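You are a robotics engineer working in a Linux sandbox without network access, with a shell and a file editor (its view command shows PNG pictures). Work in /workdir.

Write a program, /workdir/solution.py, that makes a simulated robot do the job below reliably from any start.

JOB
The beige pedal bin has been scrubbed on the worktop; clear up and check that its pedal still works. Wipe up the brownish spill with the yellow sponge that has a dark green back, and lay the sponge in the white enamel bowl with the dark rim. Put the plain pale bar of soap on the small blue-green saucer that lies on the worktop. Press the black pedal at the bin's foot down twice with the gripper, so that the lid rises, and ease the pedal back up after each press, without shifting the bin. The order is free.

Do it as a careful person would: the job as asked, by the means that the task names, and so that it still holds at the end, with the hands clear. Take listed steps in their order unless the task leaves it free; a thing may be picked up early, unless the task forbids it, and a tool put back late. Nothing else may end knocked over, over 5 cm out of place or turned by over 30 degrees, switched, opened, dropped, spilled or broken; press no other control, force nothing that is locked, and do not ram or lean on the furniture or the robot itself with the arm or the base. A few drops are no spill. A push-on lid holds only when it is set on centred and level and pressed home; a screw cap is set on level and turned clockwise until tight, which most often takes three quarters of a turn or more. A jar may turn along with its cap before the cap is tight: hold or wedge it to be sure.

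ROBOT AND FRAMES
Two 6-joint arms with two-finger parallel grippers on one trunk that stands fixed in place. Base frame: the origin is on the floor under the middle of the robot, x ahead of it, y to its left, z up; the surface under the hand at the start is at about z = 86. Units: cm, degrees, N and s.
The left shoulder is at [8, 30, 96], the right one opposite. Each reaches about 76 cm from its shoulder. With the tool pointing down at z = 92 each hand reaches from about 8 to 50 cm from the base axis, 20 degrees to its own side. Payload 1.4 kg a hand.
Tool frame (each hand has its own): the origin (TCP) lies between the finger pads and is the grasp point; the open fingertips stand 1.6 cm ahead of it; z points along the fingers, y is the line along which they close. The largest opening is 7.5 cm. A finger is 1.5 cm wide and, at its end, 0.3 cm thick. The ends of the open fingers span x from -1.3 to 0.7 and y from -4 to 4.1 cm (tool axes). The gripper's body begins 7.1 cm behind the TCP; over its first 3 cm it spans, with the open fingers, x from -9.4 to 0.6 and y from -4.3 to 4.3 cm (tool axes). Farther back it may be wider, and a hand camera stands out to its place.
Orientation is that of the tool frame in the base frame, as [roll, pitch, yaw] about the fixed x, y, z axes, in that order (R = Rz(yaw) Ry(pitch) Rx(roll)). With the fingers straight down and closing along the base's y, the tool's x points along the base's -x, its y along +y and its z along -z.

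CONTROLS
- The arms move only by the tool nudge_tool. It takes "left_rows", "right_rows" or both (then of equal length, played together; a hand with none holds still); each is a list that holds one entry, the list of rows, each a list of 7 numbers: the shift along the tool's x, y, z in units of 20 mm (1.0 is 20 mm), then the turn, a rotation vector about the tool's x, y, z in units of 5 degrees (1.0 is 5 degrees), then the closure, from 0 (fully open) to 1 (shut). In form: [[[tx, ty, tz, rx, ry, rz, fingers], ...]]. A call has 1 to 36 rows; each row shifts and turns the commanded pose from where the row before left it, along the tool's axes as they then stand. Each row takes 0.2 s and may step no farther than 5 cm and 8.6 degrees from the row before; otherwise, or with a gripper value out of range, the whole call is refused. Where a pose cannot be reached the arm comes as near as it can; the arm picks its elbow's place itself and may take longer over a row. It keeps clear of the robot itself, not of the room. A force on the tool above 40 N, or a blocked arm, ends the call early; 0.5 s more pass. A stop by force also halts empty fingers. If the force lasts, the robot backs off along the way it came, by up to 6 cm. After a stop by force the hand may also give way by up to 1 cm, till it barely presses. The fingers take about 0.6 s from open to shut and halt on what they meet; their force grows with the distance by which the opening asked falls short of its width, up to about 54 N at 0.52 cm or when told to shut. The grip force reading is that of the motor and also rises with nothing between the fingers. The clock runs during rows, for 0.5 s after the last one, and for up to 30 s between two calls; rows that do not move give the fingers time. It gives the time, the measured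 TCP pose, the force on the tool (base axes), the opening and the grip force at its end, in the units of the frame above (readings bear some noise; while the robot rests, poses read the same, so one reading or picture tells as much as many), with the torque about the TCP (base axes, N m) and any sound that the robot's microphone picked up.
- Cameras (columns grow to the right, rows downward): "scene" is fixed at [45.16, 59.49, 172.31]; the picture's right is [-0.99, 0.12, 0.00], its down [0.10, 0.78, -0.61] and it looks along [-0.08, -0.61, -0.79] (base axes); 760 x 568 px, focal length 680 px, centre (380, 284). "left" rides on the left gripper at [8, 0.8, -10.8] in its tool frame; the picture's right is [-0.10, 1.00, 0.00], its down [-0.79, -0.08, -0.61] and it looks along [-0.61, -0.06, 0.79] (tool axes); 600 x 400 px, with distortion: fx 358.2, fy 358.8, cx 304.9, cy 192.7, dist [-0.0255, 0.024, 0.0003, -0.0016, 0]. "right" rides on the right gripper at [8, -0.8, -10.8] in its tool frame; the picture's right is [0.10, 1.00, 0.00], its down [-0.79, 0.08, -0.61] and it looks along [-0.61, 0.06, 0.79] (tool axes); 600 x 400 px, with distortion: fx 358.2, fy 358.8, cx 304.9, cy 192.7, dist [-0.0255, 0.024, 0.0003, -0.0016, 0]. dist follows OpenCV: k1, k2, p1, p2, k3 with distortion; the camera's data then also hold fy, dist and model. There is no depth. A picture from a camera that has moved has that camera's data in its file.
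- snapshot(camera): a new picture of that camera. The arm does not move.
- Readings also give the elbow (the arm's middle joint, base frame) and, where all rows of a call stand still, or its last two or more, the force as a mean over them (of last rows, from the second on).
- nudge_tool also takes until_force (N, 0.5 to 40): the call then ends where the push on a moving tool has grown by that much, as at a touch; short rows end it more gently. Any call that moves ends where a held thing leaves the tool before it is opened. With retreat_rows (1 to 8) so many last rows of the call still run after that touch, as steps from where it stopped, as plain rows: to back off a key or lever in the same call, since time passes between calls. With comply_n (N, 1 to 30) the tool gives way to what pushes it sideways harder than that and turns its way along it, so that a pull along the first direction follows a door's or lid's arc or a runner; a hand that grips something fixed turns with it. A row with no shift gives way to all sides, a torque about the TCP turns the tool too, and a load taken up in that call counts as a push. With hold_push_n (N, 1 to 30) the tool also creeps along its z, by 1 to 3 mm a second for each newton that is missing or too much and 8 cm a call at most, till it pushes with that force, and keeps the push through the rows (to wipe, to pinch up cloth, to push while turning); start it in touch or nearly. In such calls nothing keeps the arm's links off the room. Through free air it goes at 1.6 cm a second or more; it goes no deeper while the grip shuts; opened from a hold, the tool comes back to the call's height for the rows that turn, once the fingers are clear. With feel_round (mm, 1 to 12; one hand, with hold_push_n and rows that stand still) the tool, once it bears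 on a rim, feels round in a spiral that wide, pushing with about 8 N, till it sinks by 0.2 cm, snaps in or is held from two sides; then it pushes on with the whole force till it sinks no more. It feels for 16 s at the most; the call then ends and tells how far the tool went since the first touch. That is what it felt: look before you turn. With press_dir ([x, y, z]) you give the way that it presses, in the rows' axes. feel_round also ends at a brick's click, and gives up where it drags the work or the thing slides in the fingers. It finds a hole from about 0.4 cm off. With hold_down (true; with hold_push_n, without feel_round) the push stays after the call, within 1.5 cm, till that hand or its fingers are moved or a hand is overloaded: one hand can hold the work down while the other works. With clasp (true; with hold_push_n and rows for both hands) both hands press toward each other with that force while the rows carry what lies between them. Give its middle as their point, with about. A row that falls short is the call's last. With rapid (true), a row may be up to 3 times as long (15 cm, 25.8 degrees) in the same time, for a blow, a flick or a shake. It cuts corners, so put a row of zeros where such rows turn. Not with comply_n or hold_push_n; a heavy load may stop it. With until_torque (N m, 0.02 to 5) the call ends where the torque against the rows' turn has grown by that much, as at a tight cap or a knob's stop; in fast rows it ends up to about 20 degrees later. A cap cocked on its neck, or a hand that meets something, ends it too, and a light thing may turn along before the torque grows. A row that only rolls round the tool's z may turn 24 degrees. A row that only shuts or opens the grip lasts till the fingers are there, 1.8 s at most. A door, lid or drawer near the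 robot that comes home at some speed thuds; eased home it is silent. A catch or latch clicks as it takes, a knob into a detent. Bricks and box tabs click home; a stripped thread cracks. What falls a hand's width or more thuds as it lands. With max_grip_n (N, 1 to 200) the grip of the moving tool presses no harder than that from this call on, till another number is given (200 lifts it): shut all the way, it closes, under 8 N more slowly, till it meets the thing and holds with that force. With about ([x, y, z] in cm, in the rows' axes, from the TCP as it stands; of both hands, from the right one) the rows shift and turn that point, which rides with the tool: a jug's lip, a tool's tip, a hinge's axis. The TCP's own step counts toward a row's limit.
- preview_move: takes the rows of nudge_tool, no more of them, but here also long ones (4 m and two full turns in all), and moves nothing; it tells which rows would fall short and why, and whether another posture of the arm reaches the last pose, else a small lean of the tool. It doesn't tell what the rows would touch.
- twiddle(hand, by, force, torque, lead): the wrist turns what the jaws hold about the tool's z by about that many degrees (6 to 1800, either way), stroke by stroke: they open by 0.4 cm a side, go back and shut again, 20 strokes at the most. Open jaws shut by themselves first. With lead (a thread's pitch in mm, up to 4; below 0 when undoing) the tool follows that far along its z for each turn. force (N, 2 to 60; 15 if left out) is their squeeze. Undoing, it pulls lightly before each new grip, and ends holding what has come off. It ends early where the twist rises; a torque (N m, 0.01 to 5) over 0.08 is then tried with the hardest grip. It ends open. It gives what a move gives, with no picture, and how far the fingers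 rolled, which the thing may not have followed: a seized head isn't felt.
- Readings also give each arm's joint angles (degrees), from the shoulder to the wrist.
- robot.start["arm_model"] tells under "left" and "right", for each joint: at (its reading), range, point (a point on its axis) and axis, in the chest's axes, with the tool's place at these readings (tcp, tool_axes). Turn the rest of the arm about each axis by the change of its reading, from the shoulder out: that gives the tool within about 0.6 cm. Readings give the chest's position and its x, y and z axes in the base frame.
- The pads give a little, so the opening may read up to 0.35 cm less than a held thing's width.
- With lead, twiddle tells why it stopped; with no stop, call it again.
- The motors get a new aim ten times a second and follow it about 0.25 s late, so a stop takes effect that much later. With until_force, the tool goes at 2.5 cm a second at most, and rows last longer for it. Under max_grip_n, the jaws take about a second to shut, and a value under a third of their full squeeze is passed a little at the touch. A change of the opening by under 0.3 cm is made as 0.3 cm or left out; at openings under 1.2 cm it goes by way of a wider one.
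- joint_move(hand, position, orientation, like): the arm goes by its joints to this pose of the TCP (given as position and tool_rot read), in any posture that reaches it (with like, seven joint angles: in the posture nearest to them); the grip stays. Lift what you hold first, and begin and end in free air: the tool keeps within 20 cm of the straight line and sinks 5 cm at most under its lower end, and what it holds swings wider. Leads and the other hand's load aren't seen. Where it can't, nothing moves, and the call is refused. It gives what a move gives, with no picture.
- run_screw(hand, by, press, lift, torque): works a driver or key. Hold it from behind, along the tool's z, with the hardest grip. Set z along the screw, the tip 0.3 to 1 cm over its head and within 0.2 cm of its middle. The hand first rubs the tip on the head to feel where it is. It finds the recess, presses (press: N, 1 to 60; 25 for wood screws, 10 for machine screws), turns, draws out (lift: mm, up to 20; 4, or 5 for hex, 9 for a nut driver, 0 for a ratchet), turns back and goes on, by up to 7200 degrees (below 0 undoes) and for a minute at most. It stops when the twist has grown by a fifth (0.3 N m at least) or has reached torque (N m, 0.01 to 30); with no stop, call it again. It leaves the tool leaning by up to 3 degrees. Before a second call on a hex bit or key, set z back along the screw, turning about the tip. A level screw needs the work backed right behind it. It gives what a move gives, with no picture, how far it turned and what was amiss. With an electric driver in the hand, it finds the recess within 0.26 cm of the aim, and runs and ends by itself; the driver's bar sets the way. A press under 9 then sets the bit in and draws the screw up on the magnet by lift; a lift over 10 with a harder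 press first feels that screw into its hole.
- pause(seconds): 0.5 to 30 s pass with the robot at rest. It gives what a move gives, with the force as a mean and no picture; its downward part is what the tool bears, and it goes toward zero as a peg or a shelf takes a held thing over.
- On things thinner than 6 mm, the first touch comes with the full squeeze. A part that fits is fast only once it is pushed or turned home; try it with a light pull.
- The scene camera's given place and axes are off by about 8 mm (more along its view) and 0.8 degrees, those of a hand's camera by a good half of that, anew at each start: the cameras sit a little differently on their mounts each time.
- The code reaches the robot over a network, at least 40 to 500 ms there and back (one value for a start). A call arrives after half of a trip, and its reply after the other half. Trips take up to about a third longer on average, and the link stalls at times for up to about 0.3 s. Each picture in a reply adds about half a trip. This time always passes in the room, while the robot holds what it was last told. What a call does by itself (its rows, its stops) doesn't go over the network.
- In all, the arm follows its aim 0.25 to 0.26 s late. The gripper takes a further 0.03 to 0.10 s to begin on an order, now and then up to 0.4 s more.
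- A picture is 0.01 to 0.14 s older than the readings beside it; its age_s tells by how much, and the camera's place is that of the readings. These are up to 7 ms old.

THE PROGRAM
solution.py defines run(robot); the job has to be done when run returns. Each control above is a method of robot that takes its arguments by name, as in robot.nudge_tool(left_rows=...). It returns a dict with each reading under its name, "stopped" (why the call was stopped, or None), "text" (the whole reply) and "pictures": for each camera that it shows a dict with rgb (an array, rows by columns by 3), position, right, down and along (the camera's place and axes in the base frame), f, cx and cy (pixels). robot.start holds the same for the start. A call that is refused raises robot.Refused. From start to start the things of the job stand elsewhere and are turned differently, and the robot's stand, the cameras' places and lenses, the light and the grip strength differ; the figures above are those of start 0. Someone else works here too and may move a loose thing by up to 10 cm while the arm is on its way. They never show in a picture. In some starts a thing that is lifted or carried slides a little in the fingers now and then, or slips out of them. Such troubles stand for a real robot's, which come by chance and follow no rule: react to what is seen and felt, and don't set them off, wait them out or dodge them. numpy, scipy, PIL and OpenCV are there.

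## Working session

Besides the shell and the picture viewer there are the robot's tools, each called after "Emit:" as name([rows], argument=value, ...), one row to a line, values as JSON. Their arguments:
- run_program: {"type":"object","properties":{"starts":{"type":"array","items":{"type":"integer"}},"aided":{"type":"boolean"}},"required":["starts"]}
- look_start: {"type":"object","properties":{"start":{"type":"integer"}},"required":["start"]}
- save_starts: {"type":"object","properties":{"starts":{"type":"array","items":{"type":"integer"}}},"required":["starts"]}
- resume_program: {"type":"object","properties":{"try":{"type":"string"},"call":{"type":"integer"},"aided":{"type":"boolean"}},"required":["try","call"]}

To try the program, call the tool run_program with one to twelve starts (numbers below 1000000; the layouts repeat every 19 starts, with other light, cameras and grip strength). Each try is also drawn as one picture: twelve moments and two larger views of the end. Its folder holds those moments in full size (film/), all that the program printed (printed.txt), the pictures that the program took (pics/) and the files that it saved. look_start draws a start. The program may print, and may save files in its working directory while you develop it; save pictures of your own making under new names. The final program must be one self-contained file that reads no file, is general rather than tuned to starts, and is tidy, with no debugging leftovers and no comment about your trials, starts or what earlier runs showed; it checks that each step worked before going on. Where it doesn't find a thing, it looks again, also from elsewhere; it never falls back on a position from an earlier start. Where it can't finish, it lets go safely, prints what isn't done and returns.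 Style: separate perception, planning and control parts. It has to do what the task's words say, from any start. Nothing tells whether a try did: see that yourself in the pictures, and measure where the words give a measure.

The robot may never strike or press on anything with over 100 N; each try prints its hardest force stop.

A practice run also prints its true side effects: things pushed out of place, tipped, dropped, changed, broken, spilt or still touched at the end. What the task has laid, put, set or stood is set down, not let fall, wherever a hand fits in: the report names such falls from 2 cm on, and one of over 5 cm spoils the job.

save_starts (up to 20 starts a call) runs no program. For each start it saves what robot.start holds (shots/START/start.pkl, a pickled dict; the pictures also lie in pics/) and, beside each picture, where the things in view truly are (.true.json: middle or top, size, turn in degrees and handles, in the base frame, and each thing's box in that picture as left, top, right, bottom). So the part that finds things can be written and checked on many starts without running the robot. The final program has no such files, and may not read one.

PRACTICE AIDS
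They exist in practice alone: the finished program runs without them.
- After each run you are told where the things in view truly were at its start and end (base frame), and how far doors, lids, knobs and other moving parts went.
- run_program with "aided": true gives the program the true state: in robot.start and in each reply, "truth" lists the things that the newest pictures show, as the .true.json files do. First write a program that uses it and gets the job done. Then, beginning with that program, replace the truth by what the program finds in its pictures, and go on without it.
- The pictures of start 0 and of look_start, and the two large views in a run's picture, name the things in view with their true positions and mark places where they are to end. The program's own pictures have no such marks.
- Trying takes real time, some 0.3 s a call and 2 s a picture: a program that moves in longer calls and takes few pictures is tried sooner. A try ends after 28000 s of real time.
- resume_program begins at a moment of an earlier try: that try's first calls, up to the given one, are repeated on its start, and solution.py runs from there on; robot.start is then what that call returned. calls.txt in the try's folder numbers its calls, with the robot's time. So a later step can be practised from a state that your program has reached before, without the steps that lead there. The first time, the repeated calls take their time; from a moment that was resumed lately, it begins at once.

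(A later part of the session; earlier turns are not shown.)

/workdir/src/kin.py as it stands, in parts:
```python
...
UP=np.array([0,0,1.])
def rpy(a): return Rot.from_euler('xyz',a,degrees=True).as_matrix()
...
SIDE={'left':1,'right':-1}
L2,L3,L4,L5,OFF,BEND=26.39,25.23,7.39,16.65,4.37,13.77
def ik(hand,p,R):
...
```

View /workdir/tmp/v.png

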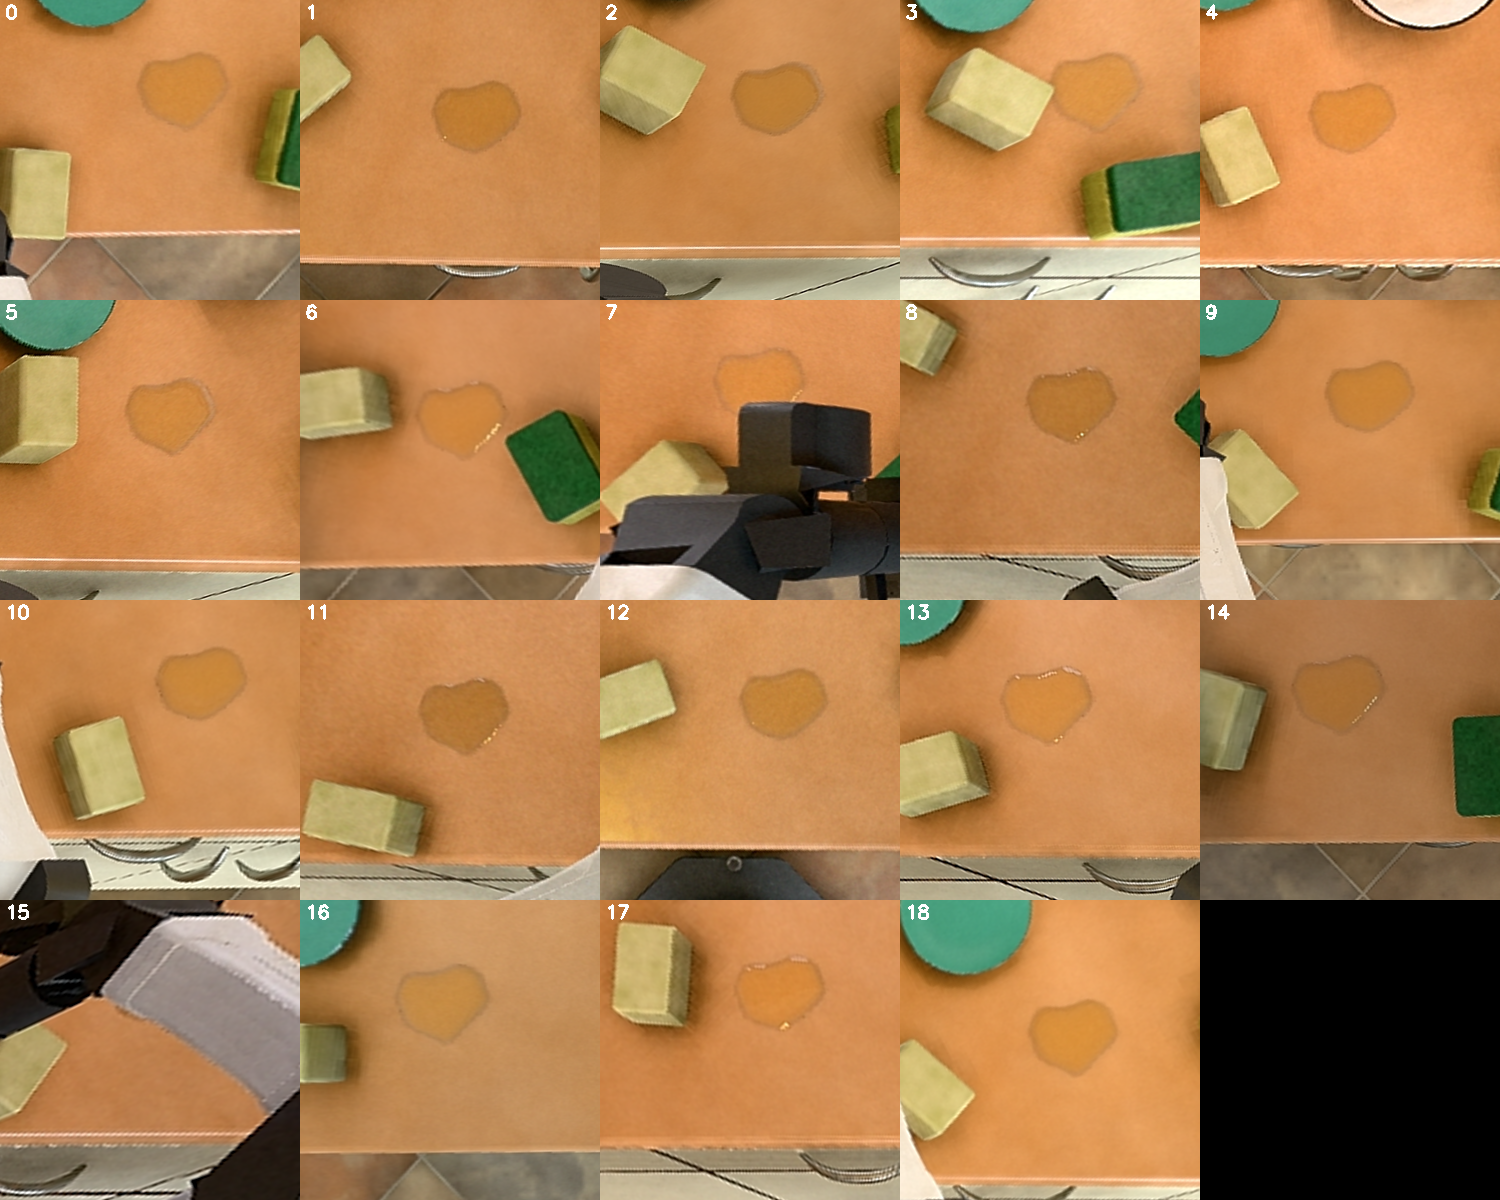

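```bash
cd /workdir; cat > src/p0.py <<'E'
import numpy as np, cv2
from scipy.optimize import least_squares
from scipy.spatial.transform import Rotation as Rot
TOP=86.
class View:
    def __init__(s,pic):
        s.rgb=pic['rgb']; s.c=np.array(pic['position'],float)
        s.R=Rot.from_matrix(np.array([pic['right'],pic['down'],pic['along']]).T).as_matrix()
        s.K=np.array([[pic['f'],0,pic['cx']],[0,pic.get('fy',pic['f']),pic['cy']],[0,0,1.]]); s.dist=np.array(pic.get('dist',np.zeros(5)),float)
        s.f=pic['f']
        s.lab=cv2.cvtColor(cv2.GaussianBlur(s.rgb.astype(np.float32)/255,(0,0),.7),cv2.COLOR_RGB2Lab)
        s.L,a,b=cv2.split(s.lab); s.hue=np.degrees(np.arctan2(b,a)); s.chroma=np.hypot(a,b); s.a=a; s.b=b
    def flat(s,px): return cv2.undistortPoints(np.asarray(px,float).reshape(-1,1,2)+.5,s.K,s.dist).reshape(-1,2)*s.f
    def pix(s,P,c=None,R=None):
        c=s.c if c is None else c; R=s.R if R is None else R
        return cv2.projectPoints((P-c)@R,np.zeros(3),np.zeros(3),s.K,s.dist)[0].reshape(-1,2)-.5
def box(l,w,h,r,e):
    pts=[]
    for z,k in ((0,e),(.3*e,.3*e),(e,0),(h-e,0),(h-.3*e,.3*e),(h,e)):
        for i,(sx,sy) in enumerate(((1,1),(-1,1),(-1,-1),(1,-1))):
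            for t in np.radians([0,30,60,90])+i*np.pi/2:
                pts.append([sx*(l/2-r)+(r-k)*np.cos(t),sy*(w/2-r)+(r-k)*np.sin(t),z])
    return np.array(pts)
def rings(*rz):
    t=np.linspace(0,2*np.pi,48,endpoint=False)
    return np.vstack([np.c_[r*np.cos(t),r*np.sin(t),0*t+z] for r,z in rz])
SHAPE=dict(soap=box(8.5,5.5,3.5,.35,.35),sponge=box(9,6,3.2,.7,.2),saucer=rings((6.35,1.15)))
def posed(name,x,y,yaw,z=TOP):
    return SHAPE[name]@Rot.from_euler('z',yaw,degrees=True).as_matrix().T+[x,y,z]
def outside(P,c,R,f,pts):
    q=(P-c)@R; uv=(q[:,:2]/np.maximum(q[:,2:],.5)*f)
    h=uv[cv2.convexHull(uv.astype(np.float32),returnPoints=False).ravel()]
    e=np.roll(h,-1,0)-h; n=np.c_[e[:,1],-e[:,0]]; n/=np.linalg.norm(n,axis=1)[:,None]+1e-9
    return (pts@n.T-(h*n).sum(1)).max(1)
def mask(v,name):
    if name=='soap': return (v.hue>80)&(v.hue<115)&(v.chroma>17)&(v.L>30)
    if name=='sponge': return (v.hue>80)&(v.hue<160)&(v.chroma>14)
    if name=='saucer': return ((v.hue>110)|(v.hue<-120))&(v.chroma>7)&(v.L>30)
def outline(v,m):
    c=max(cv2.findContours(m.astype(np.uint8),cv2.RETR_EXTERNAL,cv2.CHAIN_APPROX_NONE)[0],key=len)[:,0].astype(float)
    t=np.roll(c,-3,0)-np.roll(c,3,0); n=np.c_[-t[:,1],t[:,0]]; n/=np.linalg.norm(n,axis=1)[:,None]+1e-9
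    o=np.round(c+4*n).astype(int); H,W=m.shape
    ok=(o[:,0]>=0)&(o[:,0]<W)&(o[:,1]>=0)&(o[:,1]<H); o=o.clip(0,[W-1,H-1])
    top=(v.hue<78)&(v.hue>0)&(v.a>5)&(v.L>25)
    return c+.5*n, ok&top[o[:,1],o[:,0]]
E
cat > tmp/cal.py <<'E'
import sys,pickle; sys.path.insert(0,'src')
from p0 import *
ims=[]
for run in sys.argv[1:]:
  d=pickle.load(open(run+'/log.pkl','rb')); T=d['T']; print(run)
  c=np.array(T['sponge']['corners']); e=c[0]-c[1]; f=c[1]-c[2]; e=e if np.linalg.norm(e)>np.linalg.norm(f) else f
  W=dict(soap=posed('soap',*T['olive soap bar']['centre'][:2],T['olive soap bar']['yaw']),sponge=posed('sponge',*T['sponge']['centre'][:2],np.degrees(np.arctan2(e[1],e[0]))),saucer=posed('saucer',*T['saucer']['centre'][:2],0))
  for e in d['log']:
    v=View(e['pic']); obs=[]
    for n,P in W.items():
        if ((P-v.c)@v.R)[:,2].min()<2: continue
        pm=np.zeros(v.L.shape,np.uint8); cv2.fillConvexPoly(pm,cv2.convexHull(v.pix(P).clip(-2000,2000).astype(np.int32)),1)
        k,lb=cv2.connectedComponents(cv2.morphologyEx(mask(v,n).astype(np.uint8),cv2.MORPH_OPEN,np.ones((3,3))))
        cnt=np.bincount(lb[pm>0],minlength=k); cnt[0]=0
        if cnt.max()<150: continue
        c,on=outline(v,lb==cnt.argmax()); obs.append((n,P,c[on],v.flat(c[on]) if on.any() else np.zeros((0,2))))
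    if not obs: continue
    p0=e.get('p',v.c)
    def pose(x):
        Q=Rot.from_rotvec(np.radians(x[3:])).as_matrix(); return p0+x[:3]+Q@(v.c-p0),Q@v.R
    def res(x):
        c,R=pose(x); return np.concatenate([outside(P,c,R,v.f,q) for n,P,_,q in obs]+[x[:3]/1,x[3:]/4])
    r=least_squares(res,np.zeros(6),loss='soft_l1',diff_step=None); r=least_squares(res,r.x,loss='cauchy')
    c,R=pose(r.x); im=v.rgb.copy()
    for n,P,px,q in obs:
        cv2.polylines(im,[cv2.convexHull(v.pix(P).astype(np.int32))],1,(0,0,255)); cv2.polylines(im,[cv2.convexHull(v.pix(P,c,R).round().astype(np.int32))],1,(255,0,0))
    ims.append(cv2.resize(im,(390,260),interpolation=cv2.INTER_AREA))
    print(e.get('hand','s')[0],e['tag'].ljust(8),'dp',r.x[:3].round(1),'rot',r.x[3:].round(1),'tool',(e.get('R',np.eye(3)).T@r.x[3:]).round(1),'med %.2f'%np.median(abs(r.fun)),[o[0][:2] for o in obs])
ims=ims[:16]
while len(ims)%4: ims.append(ims[0]*0)
cv2.imwrite('tmp/v.png',np.vstack([np.hstack(ims[i:i+4]) for i in range(0,len(ims),4)])[...,::-1])
E
python3 tmp/cal.py runs/003_start10 runs/003_start0 runs/003_start12
```

```text
runs/003_start10
r survey   dp [ 1.7 -0.8 -1.5] rot [-1.3  2.2 -2.9] tool [-0.6  2.5  2.9] med 0.39 ['so', 'sp']
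r survey2  dp [ 1.6 -2.6 -1.1] rot [ 1.4  1.9 -1.1] tool [-2.   1.3  1.1] med 0.65 ['so', 'sp', 'sa']
r 0,5,10   dp [ 0.6 -0.1 -1.9] rot [-4.  -3.  -3.6] tool [ 4.  -3.   3.6] med 0.39 ['sp', 'sa']
r 0,0,6    dp [ 0.5 -0.1 -1. ] rot [-2.8 -2.3 -3.5] tool [ 2.7 -2.3  3.6] med 0.55 ['sp', 'sa']
r 25,3,10  dp [ 1.3 -0.4 -1.5] rot [-0.6  1.8 -4.6] tool [2.4 1.8 4. ] med 0.35 ['sp', 'sa']
r 25,3,6   dp [ 1.  -0.2 -1.2] rot [-2.   0.4 -4.8] tool [3.9 0.3 3.5] med 0.53 ['sp', 'sa']
r 50,6,10  dp [ 1.7 -0.5 -1.4] rot [ 1.6  2.3 -3.9] tool [2.  2.3 3.7] med 0.35 ['sp', 'sa']
r 50,6,6   dp [ 1.5 -0.4 -1.2] rot [ 0.9  1.  -4.2] tool [2.7 1.  3.4] med 0.46 ['sp']
l survey   dp [ 0.1  1.8 -1.5] rot [-3.9  1.1 -3.4] tool [ 3.6 -2.   3.3] med 0.30 ['so']
l survey2  dp [-0.2  0.7 -0.1] rot [ 0.2  1.2 -2.1] tool [0.2 1.2 2.2] med 0.39 ['so', 'sp', 'sa']
l 0,5,10   dp [-0.   0.6 -0.4] rot [ 2.4  1.4 -2.4] tool [-2.7  0.8  2.4] med 0.34 ['so', 'sa']
l 0,0,6    dp [-0.3  0.6 -0.3] rot [ 2.   1.1 -2.9] tool [-2.2  0.5  2.8] med 0.30 ['so', 'sa']
l 25,3,10  dp [-0.   0.9 -0.6] rot [ 3.4  2.9 -2.7] tool [-2.5  1.9  4.1] med 0.38 ['so', 'sa']
l 25,3,6   dp [-0.1  1.  -0.6] rot [ 3.1  2.8 -2.8] tool [-2.2  2.   4.1] med 0.44 ['so', 'sa']
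l 50,6,10  dp [ 0.2  1.  -0.8] rot [ 5.1  2.8 -2.3] tool [-1.9  1.4  5.8] med 0.35 ['so', 'sa']
l 50,6,6   dp [ 0.1  1.  -0.9] rot [ 4.8  1.8 -2.3] tool [-1.4  0.5  5.4] med 0.27 ['so']
s scene    dp [ 2.4 -1.7  3.1] rot [ 2.4  1.3 -1.1] tool [ 2.4  1.3 -1.1] med 0.58 ['so', 'sp', 'sa']
runs/003_start0
r survey   dp [ 0.2  0.4 -1.6] rot [-0.3 -2.5  0.6] tool [ 2.  -1.6 -0.6] med 0.49 ['sp', 'sa']
r survey2  dp [ 0.4 -0.8 -1. ] rot [ 1.1 -0.8  2.5] tool [-0.8 -1.2 -2.5] med 0.63 ['so', 'sp', 'sa']
r 0,5,10   dp [-0.1  0.3 -1.8] rot [-3.5 -5.   1. ] tool [ 2.2 -5.7 -0.9] med 0.40 ['sp', 'sa']
r 0,0,6    dp [-0.3  0.5 -1. ] rot [-4.2 -3.8  1.4] tool [ 3.1 -4.8 -1.4] med 0.58 ['sp', 'sa']
r 25,3,10  dp [ 0.3  0.1 -1.2] rot [-2.8 -2.6  0. ] tool [ 1.9 -3.2 -0.9] med 0.27 ['sp', 'sa']
r 25,3,6   dp [ 0.3  0.  -0.9] rot [-2.8 -3.4  0.3] tool [ 1.6 -4.  -1.1] med 0.38 ['sp', 'sa']
r 50,6,10  dp [ 0.4 -0.1 -0.7] rot [-2.5 -1.8  1.3] tool [ 0.3 -2.3 -2.3] med 0.56 ['sp', 'sa']
r 50,6,6   dp [ 0.7 -0.1 -0.5] rot [-2.1 -1.6  1. ] tool [ 0.3 -2.  -2. ] med 0.45 ['sp', 'sa']
l survey   dp [-0.2  0.4  0.6] rot [ 0.3 -2.8 -1.4] tool [-2.2 -1.8  1.4] med 0.34 ['so', 'sa']
l survey2  dp [ 0.2  0.1 -0.1] rot [-0.6 -1.5 -2. ] tool [ 0.  -1.7  2. ] med 0.65 ['so', 'sp', 'sa']
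l 0,5,10   dp [-0.1  0.1 -0.2] rot [-0.7 -1.3 -2.2] tool [ 0.6 -1.4  2.2] med 0.64 ['so', 'sp', 'sa']
l 0,0,6    dp [-0.2 -0.  -0.2] rot [ 0.2 -1.9 -1.3] tool [-0.3 -1.9  1.3] med 0.36 ['so', 'sa']
l 25,3,10  dp [-0.3  0.   0.2] rot [ 0.1 -1.3 -1.9] tool [ 0.7 -1.3  1.8] med 0.49 ['so', 'sp', 'sa']
l 25,3,6   dp [-0.4  0.1  0.2] rot [ 0.  -1.4 -1.9] tool [ 0.7 -1.3  1.8] med 0.41 ['so', 'sp', 'sa']
l 50,6,10  dp [-0.7  0.1  0.4] rot [ 0.6 -1.2 -1.4] tool [ 0.7 -1.2  1.4] med 0.31 ['so', 'sp', 'sa']
l 50,6,6   dp [-0.7  0.1  0.4] rot [ 0.4 -1.4 -1.4] tool [ 0.7 -1.3  1.3] med 0.39 ['so', 'sp', 'sa']
s scene    dp [ 3.9 -1.3  3.1] rot [ 2.1  2.  -1.9] tool [ 2.1  2.  -1.9] med 0.61 ['so', 'sp', 'sa']
runs/003_start12
r survey   dp [0.7 0.1 9.6] rot [-7.7 10.  -3.6] tool [-1.5 12.6  3.4] med 1.08 ['so', 'sp']
r survey2  dp [ 0.8 -1.5 -1.6] rot [ 2.6 -1.4  0.9] tool [-1.9 -2.2 -0.9] med 0.57 ['so', 'sp', 'sa']
r 0,5,10   dp [ 0.4 -0.2 -1.3] rot [ 1.8 -1.3 -0.1] tool [-0.7 -2.1  0.1] med 0.57 ['so', 'sp', 'sa']
r 0,0,6    dp [-0.1 -0.3 -0.9] rot [ 1.4 -4.  -1.1] tool [ 1.3 -4.1  1.1] med 0.49 ['so', 'sp']
r 25,3,10  dp [ 0.2 -0.  -1.2] rot [ 1.5 -0.8 -0.4] tool [-0.5 -1.6  0.6] med 0.56 ['so', 'sp', 'sa']
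r 25,3,6   dp [ 0.2 -0.  -0.8] rot [ 0.9 -0.6 -0.5] tool [-0.1 -1.1  0.6] med 0.61 ['so', 'sp', 'sa']
r 50,6,10  dp [ 0.4  0.1 -0.8] rot [1.  0.3 0. ] tool [-0.6 -0.3  0.7] med 0.68 ['so', 'sp', 'sa']
r 50,6,6   dp [ 0.3  0.1 -0.6] rot [ 0.8  0.4 -0.2] tool [-0.4 -0.2  0.9] med 0.99 ['so', 'sp', 'sa']
l survey   dp [0.2 2.1 0. ] rot [ 1.3  3.5 -1. ] tool [1.6 3.4 0.9] med 0.28 ['so']
l survey2  dp [-0.2  0.9  0.2] rot [4.5 2.1 0.7] tool [-3.5  3.5 -0.6] med 0.45 ['so', 'sp', 'sa']
l 0,5,10   dp [0.3 0.8 0. ] rot [ 3.9  2.8 -0.2] tool [1.3 4.6 0.2] med 0.41 ['so', 'sp', 'sa']
l 0,0,6    dp [0.4 1.1 0. ] rot [4.1 2.8 0.1] tool [ 1.2  4.8 -0.2] med 0.29 ['so', 'sa']
l 25,3,10  dp [-0.   0.8 -0.6] rot [4.1 3.9 0.4] tool [ 1.9  5.2 -1.4] med 0.41 ['so', 'sp', 'sa']
l 25,3,6   dp [-0.1  1.  -0.6] rot [4.  4.  0.3] tool [ 2.   5.1 -1.3] med 0.39 ['so', 'sp', 'sa']
l 50,6,10  dp [-0.1  0.5 -1.1] rot [2.7 4.  0.7] tool [ 1.3  3.9 -2.7] med 0.29 ['so', 'sp']
l 50,6,6   dp [-0.1  0.6 -1.1] rot [2.6 3.8 0.7] tool [ 1.3  3.7 -2.4] med 0.31 ['so', 'sp']
s scene    dp [-1.7  2.9 -0.8] rot [-0.7 -1.1  0.3] tool [-0.7 -1.1  0.3] med 0.63 ['so', 'sp', 'sa']
```

View /workdir/tmp/v.png

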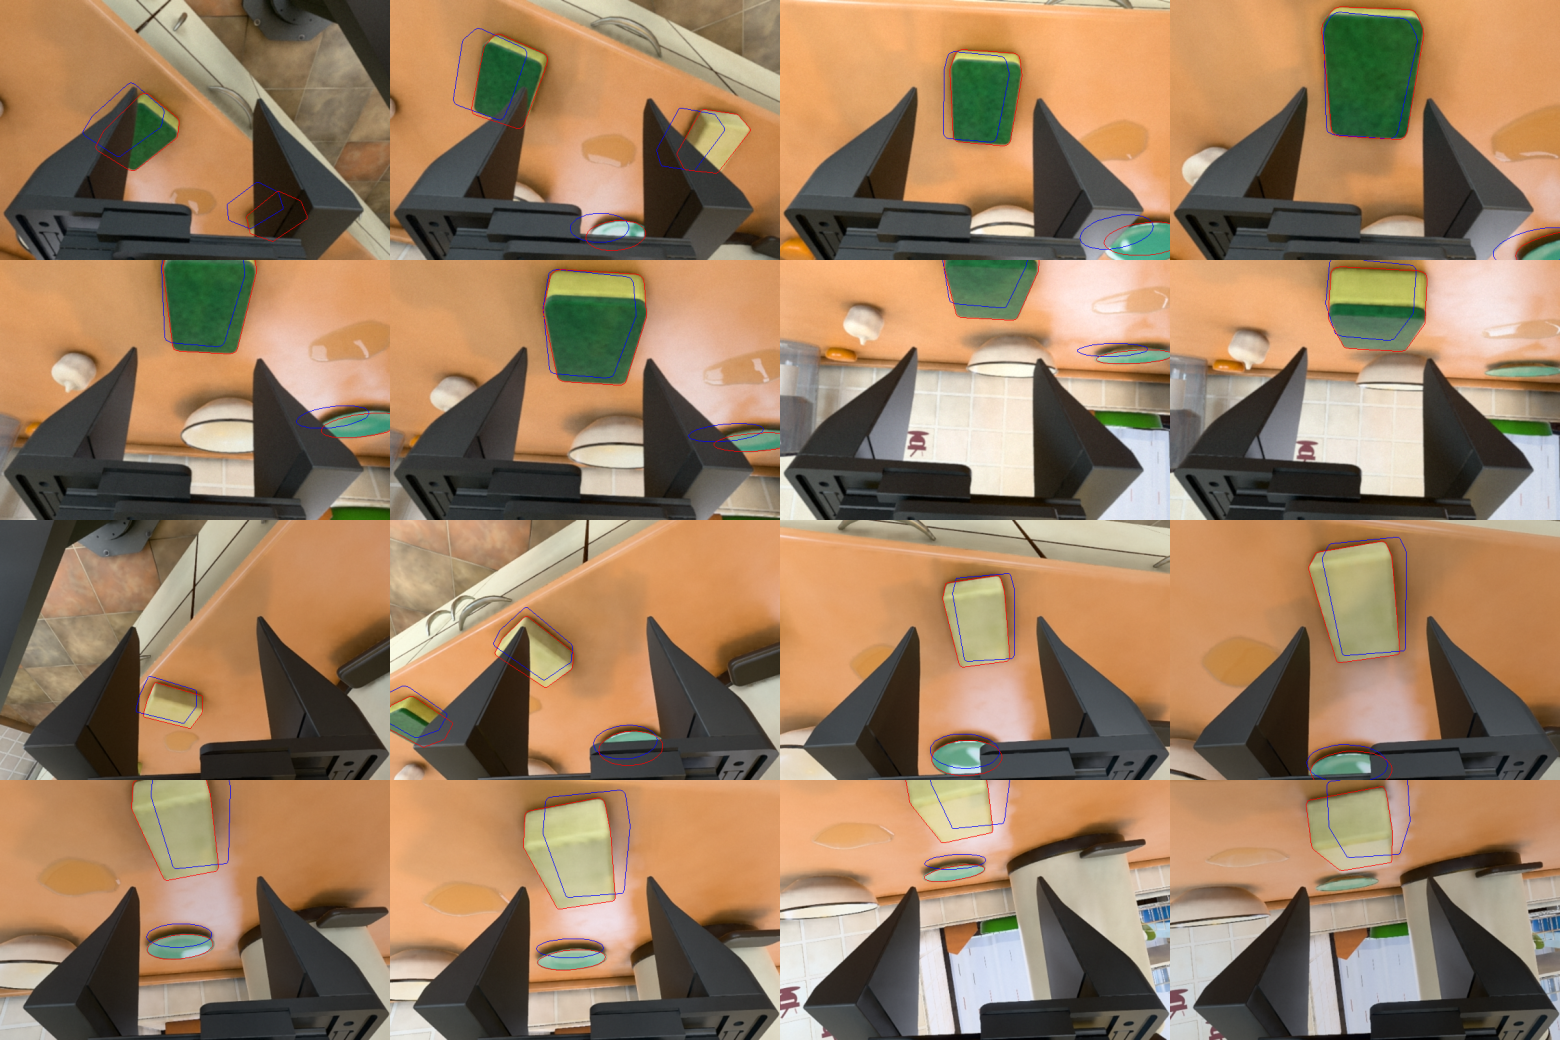

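```bash
cd /workdir; cat >> src/p0.py <<'E'
def sample(img,px):
    px=np.asarray(px,np.float32); return cv2.remap(img,px[...,0],px[...,1],cv2.INTER_LINEAR,borderMode=cv2.BORDER_REPLICATE)
def outline(v,m):
    c=max(cv2.findContours(m.astype(np.uint8),cv2.RETR_EXTERNAL,cv2.CHAIN_APPROX_NONE)[0],key=len)[:,0].astype(float)
    t=np.roll(c,-3,0)-np.roll(c,3,0); n=np.c_[-t[:,1],t[:,0]]; n/=np.linalg.norm(n,axis=1)[:,None]+1e-9
    k=max(1,len(c)//120); c,n=c[::k],n[::k]
    s=np.arange(-3.5,4.01,.5); px=c[:,None]+s[None,:,None]*n[:,None]
    a=sample(v.a,px); w=(a-a[:,:1])/np.maximum(a[:,-1:]-a[:,:1],1)
    off=s[-1]+.25-.5*w.clip(0,1).sum(1)
    o=np.round(c+4*n).astype(int); H,W=m.shape
    ok=(o[:,0]>=0)&(o[:,0]<W)&(o[:,1]>=0)&(o[:,1]<H); o=o.clip(0,[W-1,H-1])
    top=(v.hue<78)&(v.hue>0)&(v.a>5)&(v.L>25)
    return c+off[:,None]*n, ok&top[o[:,1],o[:,0]]
E
cat > tmp/cal2.py <<'E'
import sys,pickle; sys.path.insert(0,'src')
from p0 import *
from kin import *
def axes(hand,p,R):
    q=np.radians(ik(hand,p,R)[0]); s=SIDE[hand]; f=np.array([np.cos(q[0]),np.sin(q[0]),0]); n=np.array([-f[1],f[0],0])
    b=np.array([6,30*s,96.]); sh=b+2*f; el=sh+L2*(np.sin(q[1])*f+np.cos(q[1])*UP); w=p-L5*R[:,2]-OFF*R[:,0]
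    pit=q[1]+q[2]+q[3]; u=np.sin(pit)*f+np.cos(pit)*UP
    A=np.array([UP,n,n,n,np.cross(n,u),R[:,2]]); P=np.array([b,sh,el,w-L4*u,w,w])
    return np.vstack([np.cross(A,p-P).T*np.pi/180,A.T])
data=[]
for run in ('runs/003_start10','runs/003_start0','runs/003_start12'):
  d=pickle.load(open(run+'/log.pkl','rb')); T=d['T']
  c=np.array(T['sponge']['corners']); e=c[0]-c[1]; f=c[1]-c[2]; e=e if np.linalg.norm(e)>np.linalg.norm(f) else f
  X=dict(soap=(*T['olive soap bar']['centre'][:2],T['olive soap bar']['yaw']),sponge=(*T['sponge']['centre'][:2],np.degrees(np.arctan2(e[1],e[0]))),saucer=(*T['saucer']['centre'][:2],0))
  for e in d['log']:
    if e['tag'] in('scene','survey'): continue
    v=View(e['pic']); obs=[]
    for n in X:
        P=posed(n,*X[n])
        if ((P-v.c)@v.R)[:,2].min()<2: continue
        pm=np.zeros(v.L.shape,np.uint8); cv2.fillConvexPoly(pm,cv2.convexHull(v.pix(P).clip(-2000,2000).astype(np.int32)),1)
        k,lb=cv2.connectedComponents(cv2.morphologyEx(mask(v,n).astype(np.uint8),cv2.MORPH_OPEN,np.ones((3,3))))
        cnt=np.bincount(lb[pm>0],minlength=k); cnt[0]=0
        if cnt.max()<400: continue
        c,on=outline(v,lb==cnt.argmax())
        if on.sum()>10: obs.append((n,X[n],v.flat(c[on])))
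    data.append((run+e['hand'],e,v,obs,axes(e['hand'],e['p'],e['R'])))
keys=sorted({d[0] for d in data})
s0=np.array([8.5,5.5,3.5,.35,.35,9,6,3.2,.7,.2,6.35,1.15])
for model in ('tool','joint','both'):
  def res(x,split=False):
    s=s0+x[:12]; SHAPE.update(soap=box(*s[:5]),sponge=box(*s[5:10]),saucer=rings(s[10:12]))
    out=[]
    for key,e,v,obs,J in data:
        y=x[12+12*keys.index(key):][:12]; R=e['R']
        t=J@y[:6]+np.r_[R@y[6:9],R@y[9:]]
        Q=Rot.from_rotvec(np.radians(t[3:])).as_matrix(); c=e['p']+t[:3]+Q@(v.c-e['p'])
        out.append(np.concatenate([outside(posed(n,*X),c,Q@v.R,v.f,q) for n,X,q in obs]))
    if split: return out
    sig=dict(tool=[.001]*6+[1]*3+[4]*3,joint=[3]*6+[.3]*3+[.4]*3,both=[1.5]*6+[1]*3+[4]*3)[model]
    return np.concatenate(out+[x[:12]/.1,x[12:]/np.tile(sig,len(keys))*2])
  r=least_squares(res,np.zeros(12+12*len(keys)),loss='soft_l1',max_nfev=25,x_scale='jac')
  print(model,'cost',r.cost.round(),'shape',(s0+r.x[:12]).round(2)); o=res(r.x,1)
  for i,k in enumerate(keys): print(k[9:].ljust(13),r.x[12+12*i:][:12].round(1),[round(float(np.median(abs(a))),1) for a,d in zip(o,data) if d[0]==k])
E
time python3 tmp/cal2.py
```

```text
tool cost 18138.0 shape [8.53 5.57 3.71 0.57 0.64 9.79 6.68 3.2  0.77 0.25 6.8  1.12]
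start0left    [-0.  -0.  -0.  -0.  -0.   0.   0.1 -0.   0.   0.5 -1.8  1. ] [2.6, 1.4, 1.3, 0.8, 0.5, 1.2, 1.3]
start0right   [ 0.  -0.  -0.   0.   0.  -0.   0.5  0.3 -0.7  2.7 -0.3 -0.8] [0.6, 1.6, 1.2, 0.9, 1.1, 2.2, 2.0]
start10left   [0.  0.  0.  0.  0.  0.  0.1 1.3 0.1 1.  2.5 3.4] [1.8, 2.1, 6.4, 2.8, 2.4, 3.6, 3.8]
start10right  [-0.   0.   0.  -0.  -0.   0.   0.2 -0.1 -0.4  4.7  2.1  4. ] [1.2, 3.4, 4.9, 0.8, 1.1, 4.3, 6.7]
start12left   [-0.   0.   0.   0.  -0.  -0.   0.9  0.1  0.4  0.7  4.5 -2.2] [11.2, 3.3, 8.9, 1.6, 1.9, 2.0, 1.4]
start12right  [ 0.   0.   0.   0.   0.   0.   0.6 -0.2 -0.9  0.3  0.7  1.5] [1.5, 0.2, 1.4, 0.6, 1.1, 0.8, 0.7]
joint cost 6068.0 shape [8.4  5.45 3.32 0.46 0.3  9.45 6.5  3.03 0.65 0.02 6.62 0.91]
start0left    [-0.8  0.3 -0.4 -0.6 -0.1  0.7  0.3  0.6  0.2  0.  -0.9 -0. ] [0.4, 0.5, 0.4, 0.2, 0.4, 0.5, 0.5]
start0right   [ 0.5  0.2 -0.  -0.1  0.6 -0.8  0.4  0.1 -0.5  1.9 -0.2 -0. ] [0.4, 0.8, 1.2, 0.6, 1.0, 0.9, 0.4]
start10left   [ 1.3  0.6  0.4  0.5  1.9  4.  -0.2  0.1  0.2 -1.1 -0.3  0.3] [0.5, 1.5, 3.5, 0.7, 0.4, 0.6, 1.3]
start10right  [-1.8 -0.3  2.5 -6.5  0.2  2.5  1.4  0.6 -1.2  4.4  6.7  0. ] [0.5, 0.9, 3.0, 1.0, 1.5, 2.5, 4.0]
start12left   [-1.   1.7  0.4  1.5 -3.2 -1.2 -0.3  0.9 -0.3  0.9 -0.1 -0. ] [0.4, 1.6, 3.8, 0.5, 0.7, 0.8, 1.2]
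start12right  [-0.4 -0.4  1.3  0.1  0.9  0.7 -0.4 -0.  -0.5 -0.6 -0.4  0. ] [0.4, 0.6, 0.8, 0.6, 0.6, 0.4, 0.3]
both cost 5971.0 shape [8.4  5.45 3.32 0.46 0.3  9.45 6.5  3.03 0.66 0.02 6.62 0.91]
start0left    [-0.8  0.3 -0.4 -0.6 -0.1  0.1  0.3  0.6  0.2  0.1 -0.9  0.6] [0.4, 0.5, 0.4, 0.2, 0.4, 0.5, 0.5]
start0right   [ 0.5  0.2 -0.  -0.1  0.6 -0.1  0.4  0.1 -0.5  1.9 -0.2 -0.8] [0.4, 0.8, 1.2, 0.6, 1.1, 0.9, 0.4]
start10left   [ 1.3  0.6  0.4  0.5  1.9  0.2 -0.2  0.4  0.3 -1.1 -0.3  4. ] [0.5, 1.5, 3.5, 0.7, 0.4, 0.6, 1.3]
start10right  [-2.  -0.4  2.5 -7.4 -0.3  0.3  1.8  0.6 -1.3  5.   7.6  2.1] [0.5, 1.0, 3.6, 1.0, 1.5, 2.4, 3.9]
start12left   [-1.   1.7  0.4  1.5 -3.2 -0.1 -0.3  0.8 -0.3  0.9 -0.1 -1.2] [0.4, 1.6, 3.8, 0.5, 0.7, 0.8, 1.2]
start12right  [-0.4 -0.4  1.3  0.1  0.9  0.1 -0.4  0.  -0.5 -0.6 -0.4  0.7] [0.4, 0.6, 0.8, 0.6, 0.6, 0.4, 0.3]
real	0m55.318s
user	1m6.805s
sys	0m0.737s
```

```bash
cd /workdir; cat > tmp/tips.py <<'E'
import sys,pickle; sys.path.insert(0,'src')
from p0 import *
from kin import *
ims=[]
for i in range(19):
    d=pickle.load(open(f'shots/{i}/start.pkl','rb')); o=f'{i:2d}'
    for h in SIDE:
        v=View(d['pictures'][h]); p=np.array(d[h+'_position']); R=rpy(d[h+'_tool_rot'])
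        dark=((v.L<48)&(v.chroma<22)).astype(np.uint8)
        dark=cv2.morphologyEx(dark,cv2.MORPH_OPEN,np.ones((3,3)))
        pr=v.pix(p+np.array([[0,-3.9,1.6],[0,3.9,1.6]])@R.T)
        o+=f' {h[0]} {(R.T@(v.c-p)).round(1)} f{v.f:.0f} '
        for u,w in pr:
            u0,w0=int(u)-35,int(w)-35
            if i<10:
                c=cv2.resize(v.rgb[w0:w0+80,u0:u0+70],None,fx=2,fy=2,interpolation=cv2.INTER_CUBIC); cv2.circle(c,(70,70),3,(0,255,255),-1); ims.append(c)
            o+=str(np.round([u,w]))
    print(o)
cv2.imwrite('tmp/v.png',np.vstack([np.hstack(ims[i::4]) for i in range(4)])[...,::-1])
E
python3 tmp/tips.py
```

```text
 0 l [  7.9   0.8 -10.8] f358 [210. 167.][400. 152.] r [  8.   -0.9 -10.8] f358 [212. 152.][400. 168.]
 1 l [  7.9   0.7 -10.8] f358 [212. 169.][401. 153.] r [  8.1  -0.8 -10.7] f358 [209. 157.][398. 172.]
 2 l [  7.9   0.9 -10.7] f358 [209. 170.][398. 154.] r [  7.9  -1.  -10.8] f358 [213. 152.][402. 168.]
 3 l [  7.9   0.7 -10.7] f358 [211. 169.][401. 153.] r [  8.1  -0.9 -10.8] f358 [212. 156.][399. 171.]
 4 l [  7.9   0.8 -10.8] f358 [211. 168.][401. 152.] r [  8.1  -0.9 -10.9] f358 [212. 156.][399. 172.]
 5 l [  8.    0.8 -10.8] f358 [213. 169.][401. 154.] r [  7.9  -0.6 -10.8] f358 [206. 153.][395. 168.]
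 6 l [  8.    0.7 -10.7] f358 [213. 171.][403. 155.] r [  8.1  -0.6 -10.8] f358 [206. 156.][393. 171.]
 7 l [  8.    0.9 -10.8] f358 [210. 171.][399. 155.] r [  7.8  -0.8 -10.8] f358 [210. 150.][399. 166.]
 8 l [  8.1   0.7 -10.8] f358 [214. 172.][402. 157.] r [  8.   -0.6 -10.8] f358 [205. 155.][393. 171.]
 9 l [  8.    0.8 -10.8] f358 [212. 171.][401. 155.] r [  8.   -0.7 -10.8] f358 [206. 153.][394. 169.]
10 l [  8.    0.7 -10.8] f358 [213. 169.][402. 153.] r [  8.1  -0.7 -10.8] f358 [208. 156.][395. 171.]
11 l [  8.    0.9 -10.8] f358 [210. 171.][398. 156.] r [  7.8  -0.7 -10.8] f358 [207. 151.][396. 167.]
12 l [  8.    0.8 -10.8] f358 [211. 171.][400. 155.] r [  7.9  -0.7 -10.8] f358 [206. 153.][395. 168.]
13 l [  8.    0.8 -10.8] f358 [210. 170.][398. 155.] r [  7.8  -0.8 -10.8] f358 [208. 151.][398. 166.]
14 l [  8.1   0.7 -10.8] f358 [214. 170.][402. 155.] r [  7.6  -0.6 -10.2] f358 [201. 152.][399. 169.]
15 l [  8.1   0.8 -10.8] f358 [210. 170.][398. 155.] r [  7.8  -0.8 -10.8] f358 [208. 150.][398. 166.]
16 l [  7.9   0.8 -10.8] f358 [210. 168.][399. 152.] r [  8.   -1.  -10.8] f358 [212. 153.][400. 169.]
17 l [  7.9   0.8 -10.8] f358 [211. 168.][400. 153.] r [  8.   -0.9 -10.8] f358 [212. 154.][400. 170.]
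18 l [  7.9   0.8 -10.8] f358 [211. 168.][401. 153.] r [  8.1  -0.8 -10.8] f358 [209. 156.][397. 171.]
```

View /workdir/tmp/v.png

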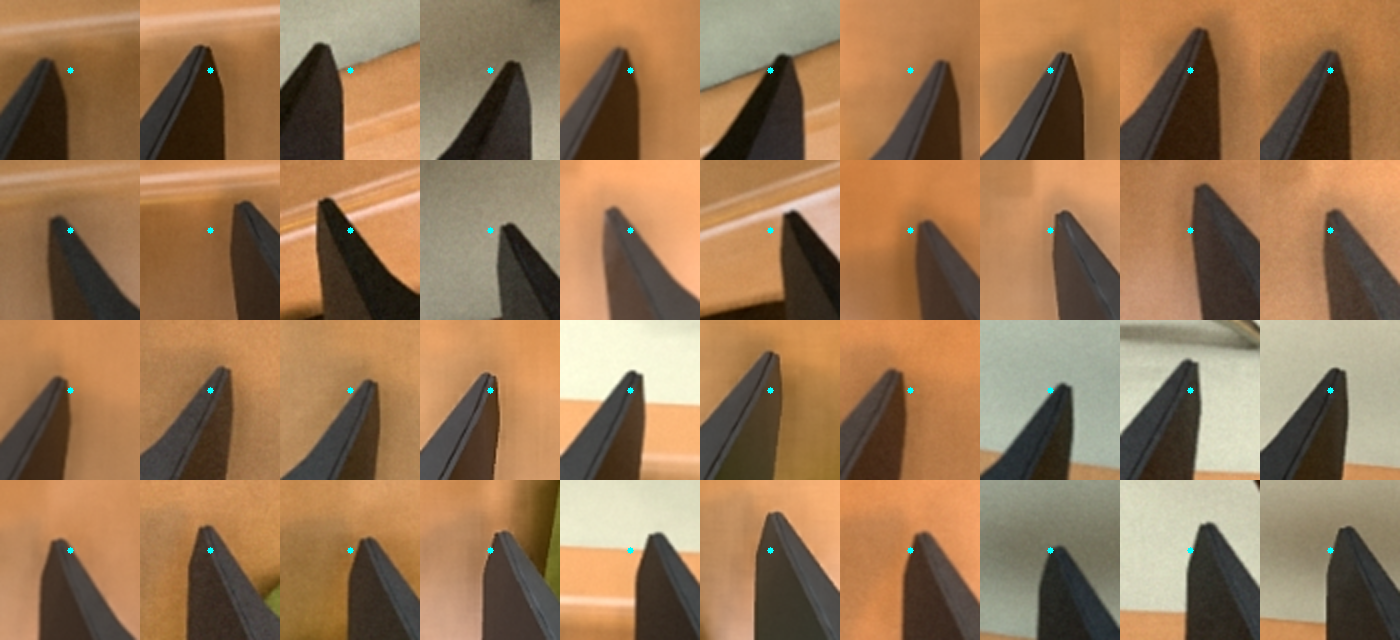

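Emit:
save_starts(starts=[19,20,21,22,23,24,25,26,27,28,29,30,31,32,33,34,35,36,37,38])

```text
shots/19: start.pkl, pics/000_scene.true.json, pics/000_right.true.json, pics/000_left.true.json
shots/20: start.pkl, pics/000_scene.true.json, pics/000_right.true.json, pics/000_left.true.json
shots/21: start.pkl, pics/000_scene.true.json, pics/000_right.true.json, pics/000_left.true.json
shots/22: start.pkl, pics/000_scene.true.json, pics/000_right.true.json, pics/000_left.true.json
shots/23: start.pkl, pics/000_scene.true.json, pics/000_right.true.json, pics/000_left.true.json
shots/24: start.pkl, pics/000_scene.true.json, pics/000_right.true.json, pics/000_left.true.json
shots/25: start.pkl, pics/000_scene.true.json, pics/000_right.true.json, pics/000_left.true.json
shots/26: start.pkl, pics/000_scene.true.json, pics/000_right.true.json, pics/000_left.true.json
shots/27: start.pkl, pics/000_scene.true.json, pics/000_right.true.json, pics/000_left.true.json
shots/28: start.pkl, pics/000_scene.true.json, pics/000_right.true.json, pics/000_left.true.json
shots/29: start.pkl, pics/000_scene.true.json, pics/000_right.true.json, pics/000_left.true.json
shots/30: start.pkl, pics/000_scene.true.json, pics/000_right.true.json, pics/000_left.true.json
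shots/31: start.pkl, pics/000_scene.true.json, pics/000_right.true.json, pics/000_left.true.json
shots/32: start.pkl, pics/000_scene.true.json, pics/000_right.true.json, pics/000_left.true.json
shots/33: start.pkl, pics/000_scene.true.json, pics/000_right.true.json, pics/000_left.true.json
shots/34: start.pkl, pics/000_scene.true.json, pics/000_right.true.json, pics/000_left.true.json
shots/35: start.pkl, pics/000_scene.true.json, pics/000_right.true.json, pics/000_left.true.json
shots/36: start.pkl, pics/000_scene.true.json, pics/000_right.true.json, pics/000_left.true.json
shots/37: start.pkl, pics/000_scene.true.json, pics/000_right.true.json, pics/000_left.true.json
shots/38: start.pkl, pics/000_scene.true.json, pics/000_right.true.json, pics/000_left.true.json
```

```bash
cd /workdir; cat > tmp/mont2.py <<'E'
import pickle,cv2,numpy as np,json
ims=[]
for i in range(19,39):
    d=pickle.load(open(f'shots/{i}/start.pkl','rb')); s=d['pictures']['scene']
    t={x['name']:x for x in json.load(open(f'shots/{i}/pics/000_scene.true.json'))['things']}
    print(i,s['position'].round(),s['f'],[t[n]['centre'][:2] for n in ('sponge','olive soap bar','pedal') if n in t],d['chest position'][2])
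    im=cv2.resize(s['rgb'],(316,236),interpolation=cv2.INTER_AREA); cv2.putText(im,str(i),(5,20),0,.7,(255,0,0),2); ims.append(im)
cv2.imwrite('tmp/v.png',np.vstack([np.hstack(ims[i:i+5]) for i in range(0,20,5)])[...,::-1])
E
python3 tmp/mont2.py
```

```text
19 [ 37.  54. 176.] 658.6 [[39.4, -17.9], [34.8, 9.3], [50.0, 30.0]] 96.01
20 [ 58.   7. 190.] 748.6 [[45.8, -20.3], [47.5, 15.6], [50.0, 35.0]] 96.0
21 [-17.  69. 179.] 780.3 [[45.7, -22.1], [50.4, 8.1], [55.0, 30.0]] 96.01
22 [  3.  94. 177.] 780.3 [[38.7, -20.5], [47.9, -5.1], [55.0, 20.0]] 96.01
23 [ -11. -101.  230.] 780.3 [[42.6, -28.9], [45.6, 6.2], [55.0, 30.0]] 95.99
24 [ 16.  98. 166.] 780.3 [[46.1, -31.4], [48.7, 3.6], [55.0, 25.0]] 95.99
25 [ 31. -78. 186.] 780.3 [[39.3, -3.2], [46.0, 19.2], [50.0, 45.0]] 96.0
26 [ 33. -94. 184.] 780.3 [[40.3, -25.1], [39.3, 0.3], [55.0, 30.0]] 96.0
27 [ 36. -89. 163.] 716.0 [[41.7, -38.8], [51.5, -6.0], [50.0, 15.0]] 96.0
28 [ 34.  58. 170.] 691.7 [[39.9, -21.7], [41.5, 7.2], [55.0, 30.0]] 96.01
29 [  43. -133.  200.] 780.3 [[43.9, -23.3], [41.2, 4.1], [55.0, 30.0]] 96.02
30 [ 42. -86. 168.] 657.5 [[42.1, -40.2], [38.7, -9.0], [55.0, 20.0]] 96.0
31 [ 21.  -3. 225.] 780.3 [[45.6, -18.9], [45.0, 13.7], [50.0, 35.0]] 96.01
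32 [ 13. -60. 175.] 659.4 [[44.3, -33.3], [42.0, 3.0], [55.0, 30.0]] 95.99
33 [ 94.  49. 172.] 601.3 [[42.3, -2.9], [46.9, 23.5], [55.0, 50.0]] 96.0
34 [  8.  43. 177.] 634.9 [[45.4, -25.3], [35.8, 14.7], [50.0, 35.0]] 95.99
35 [ 30. -70. 174.] 671.0 [[46.2, -30.8], [44.8, 6.2], [55.0, 30.0]] 95.99
36 [ 22. -99. 194.] 664.3 [[49.9, -28.5], [50.8, 4.5], [55.0, 30.0]] 96.0
37 [ 22.  55. 169.] 625.2 [[52.0, -24.8], [43.6, 9.4], [55.0, 30.0]] 96.01
38 [ 34.  60. 171.] 664.9 [[39.4, -17.9], [34.8, 9.3], [50.0, 30.0]] 96.01
```

View /workdir/tmp/v.png

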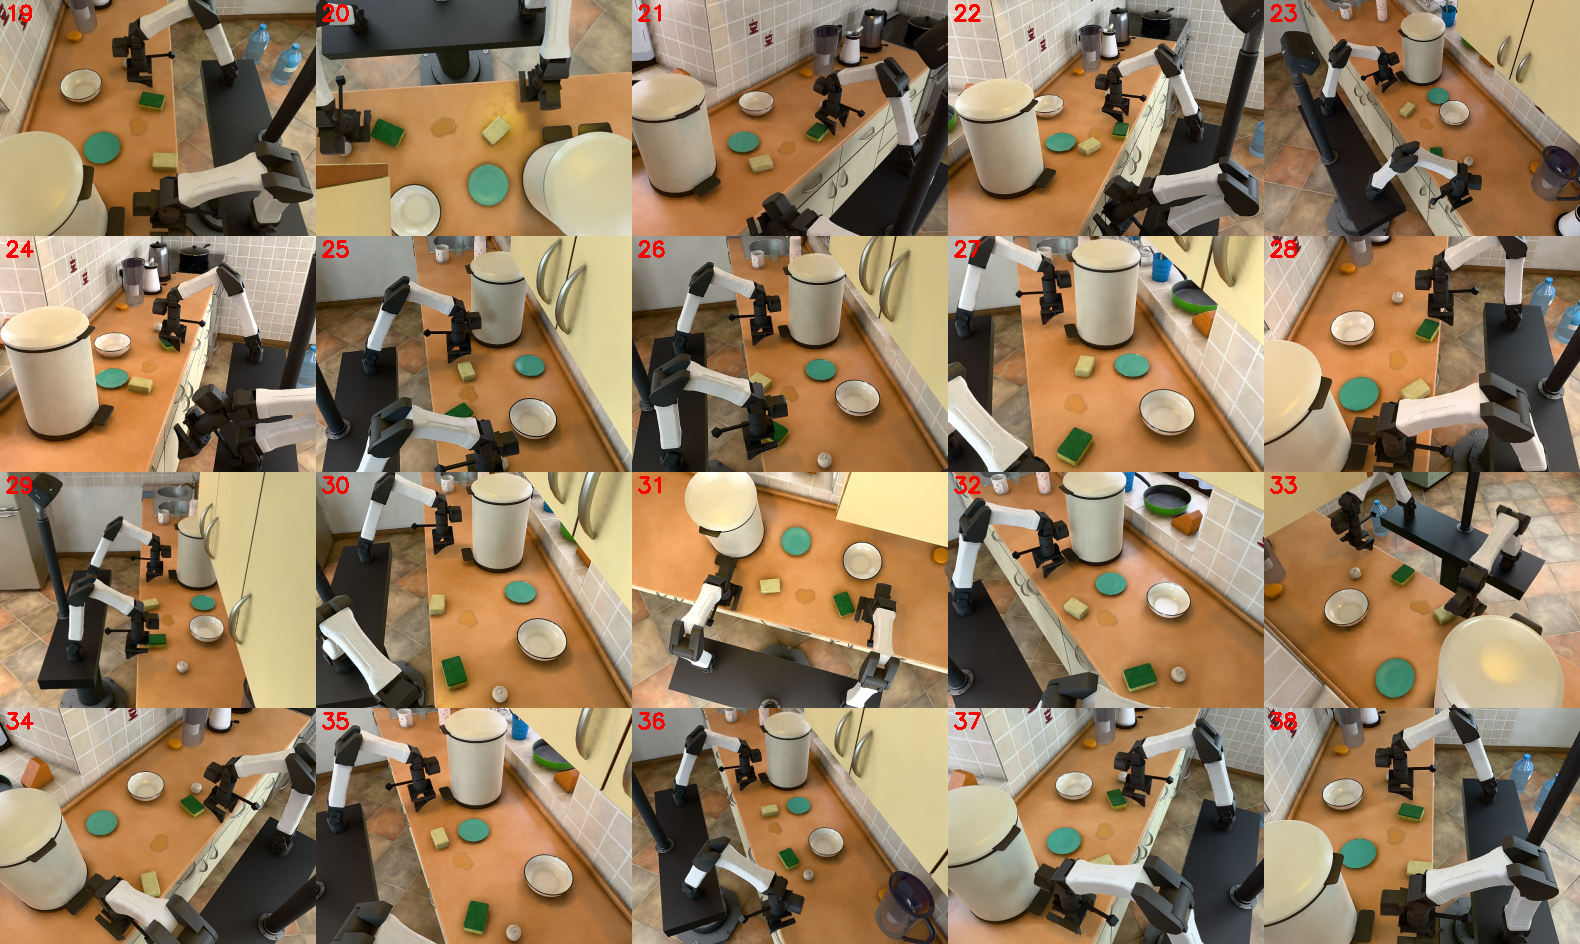

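```bash
cd /workdir
cat > tmp/crop.py <<'E'
import pickle,cv2,numpy as np,json
ims=[]
for i in (2,5,0,13,16,31):
    d=pickle.load(open(f'shots/{i}/start.pkl','rb')); s=d['pictures']['scene']
    t={x['name']:x for x in json.load(open(f'shots/{i}/pics/000_scene.true.json'))['things']}
    for n in ('pedal','corn basin'):
        b=t[n]['box']; u,v=(b[0]+b[2])//2,(b[1]+b[3])//2
        c=cv2.getRectSubPix(s['rgb'],(130,130),(u,v)); ims.append(cv2.resize(c,None,fx=2,fy=2,interpolation=cv2.INTER_CUBIC))
cv2.imwrite('tmp/v.png',np.vstack([np.hstack(ims[i::2]) for i in range(2)])[...,::-1])
E
python3 tmp/crop.py
```

```text
(no output)
```

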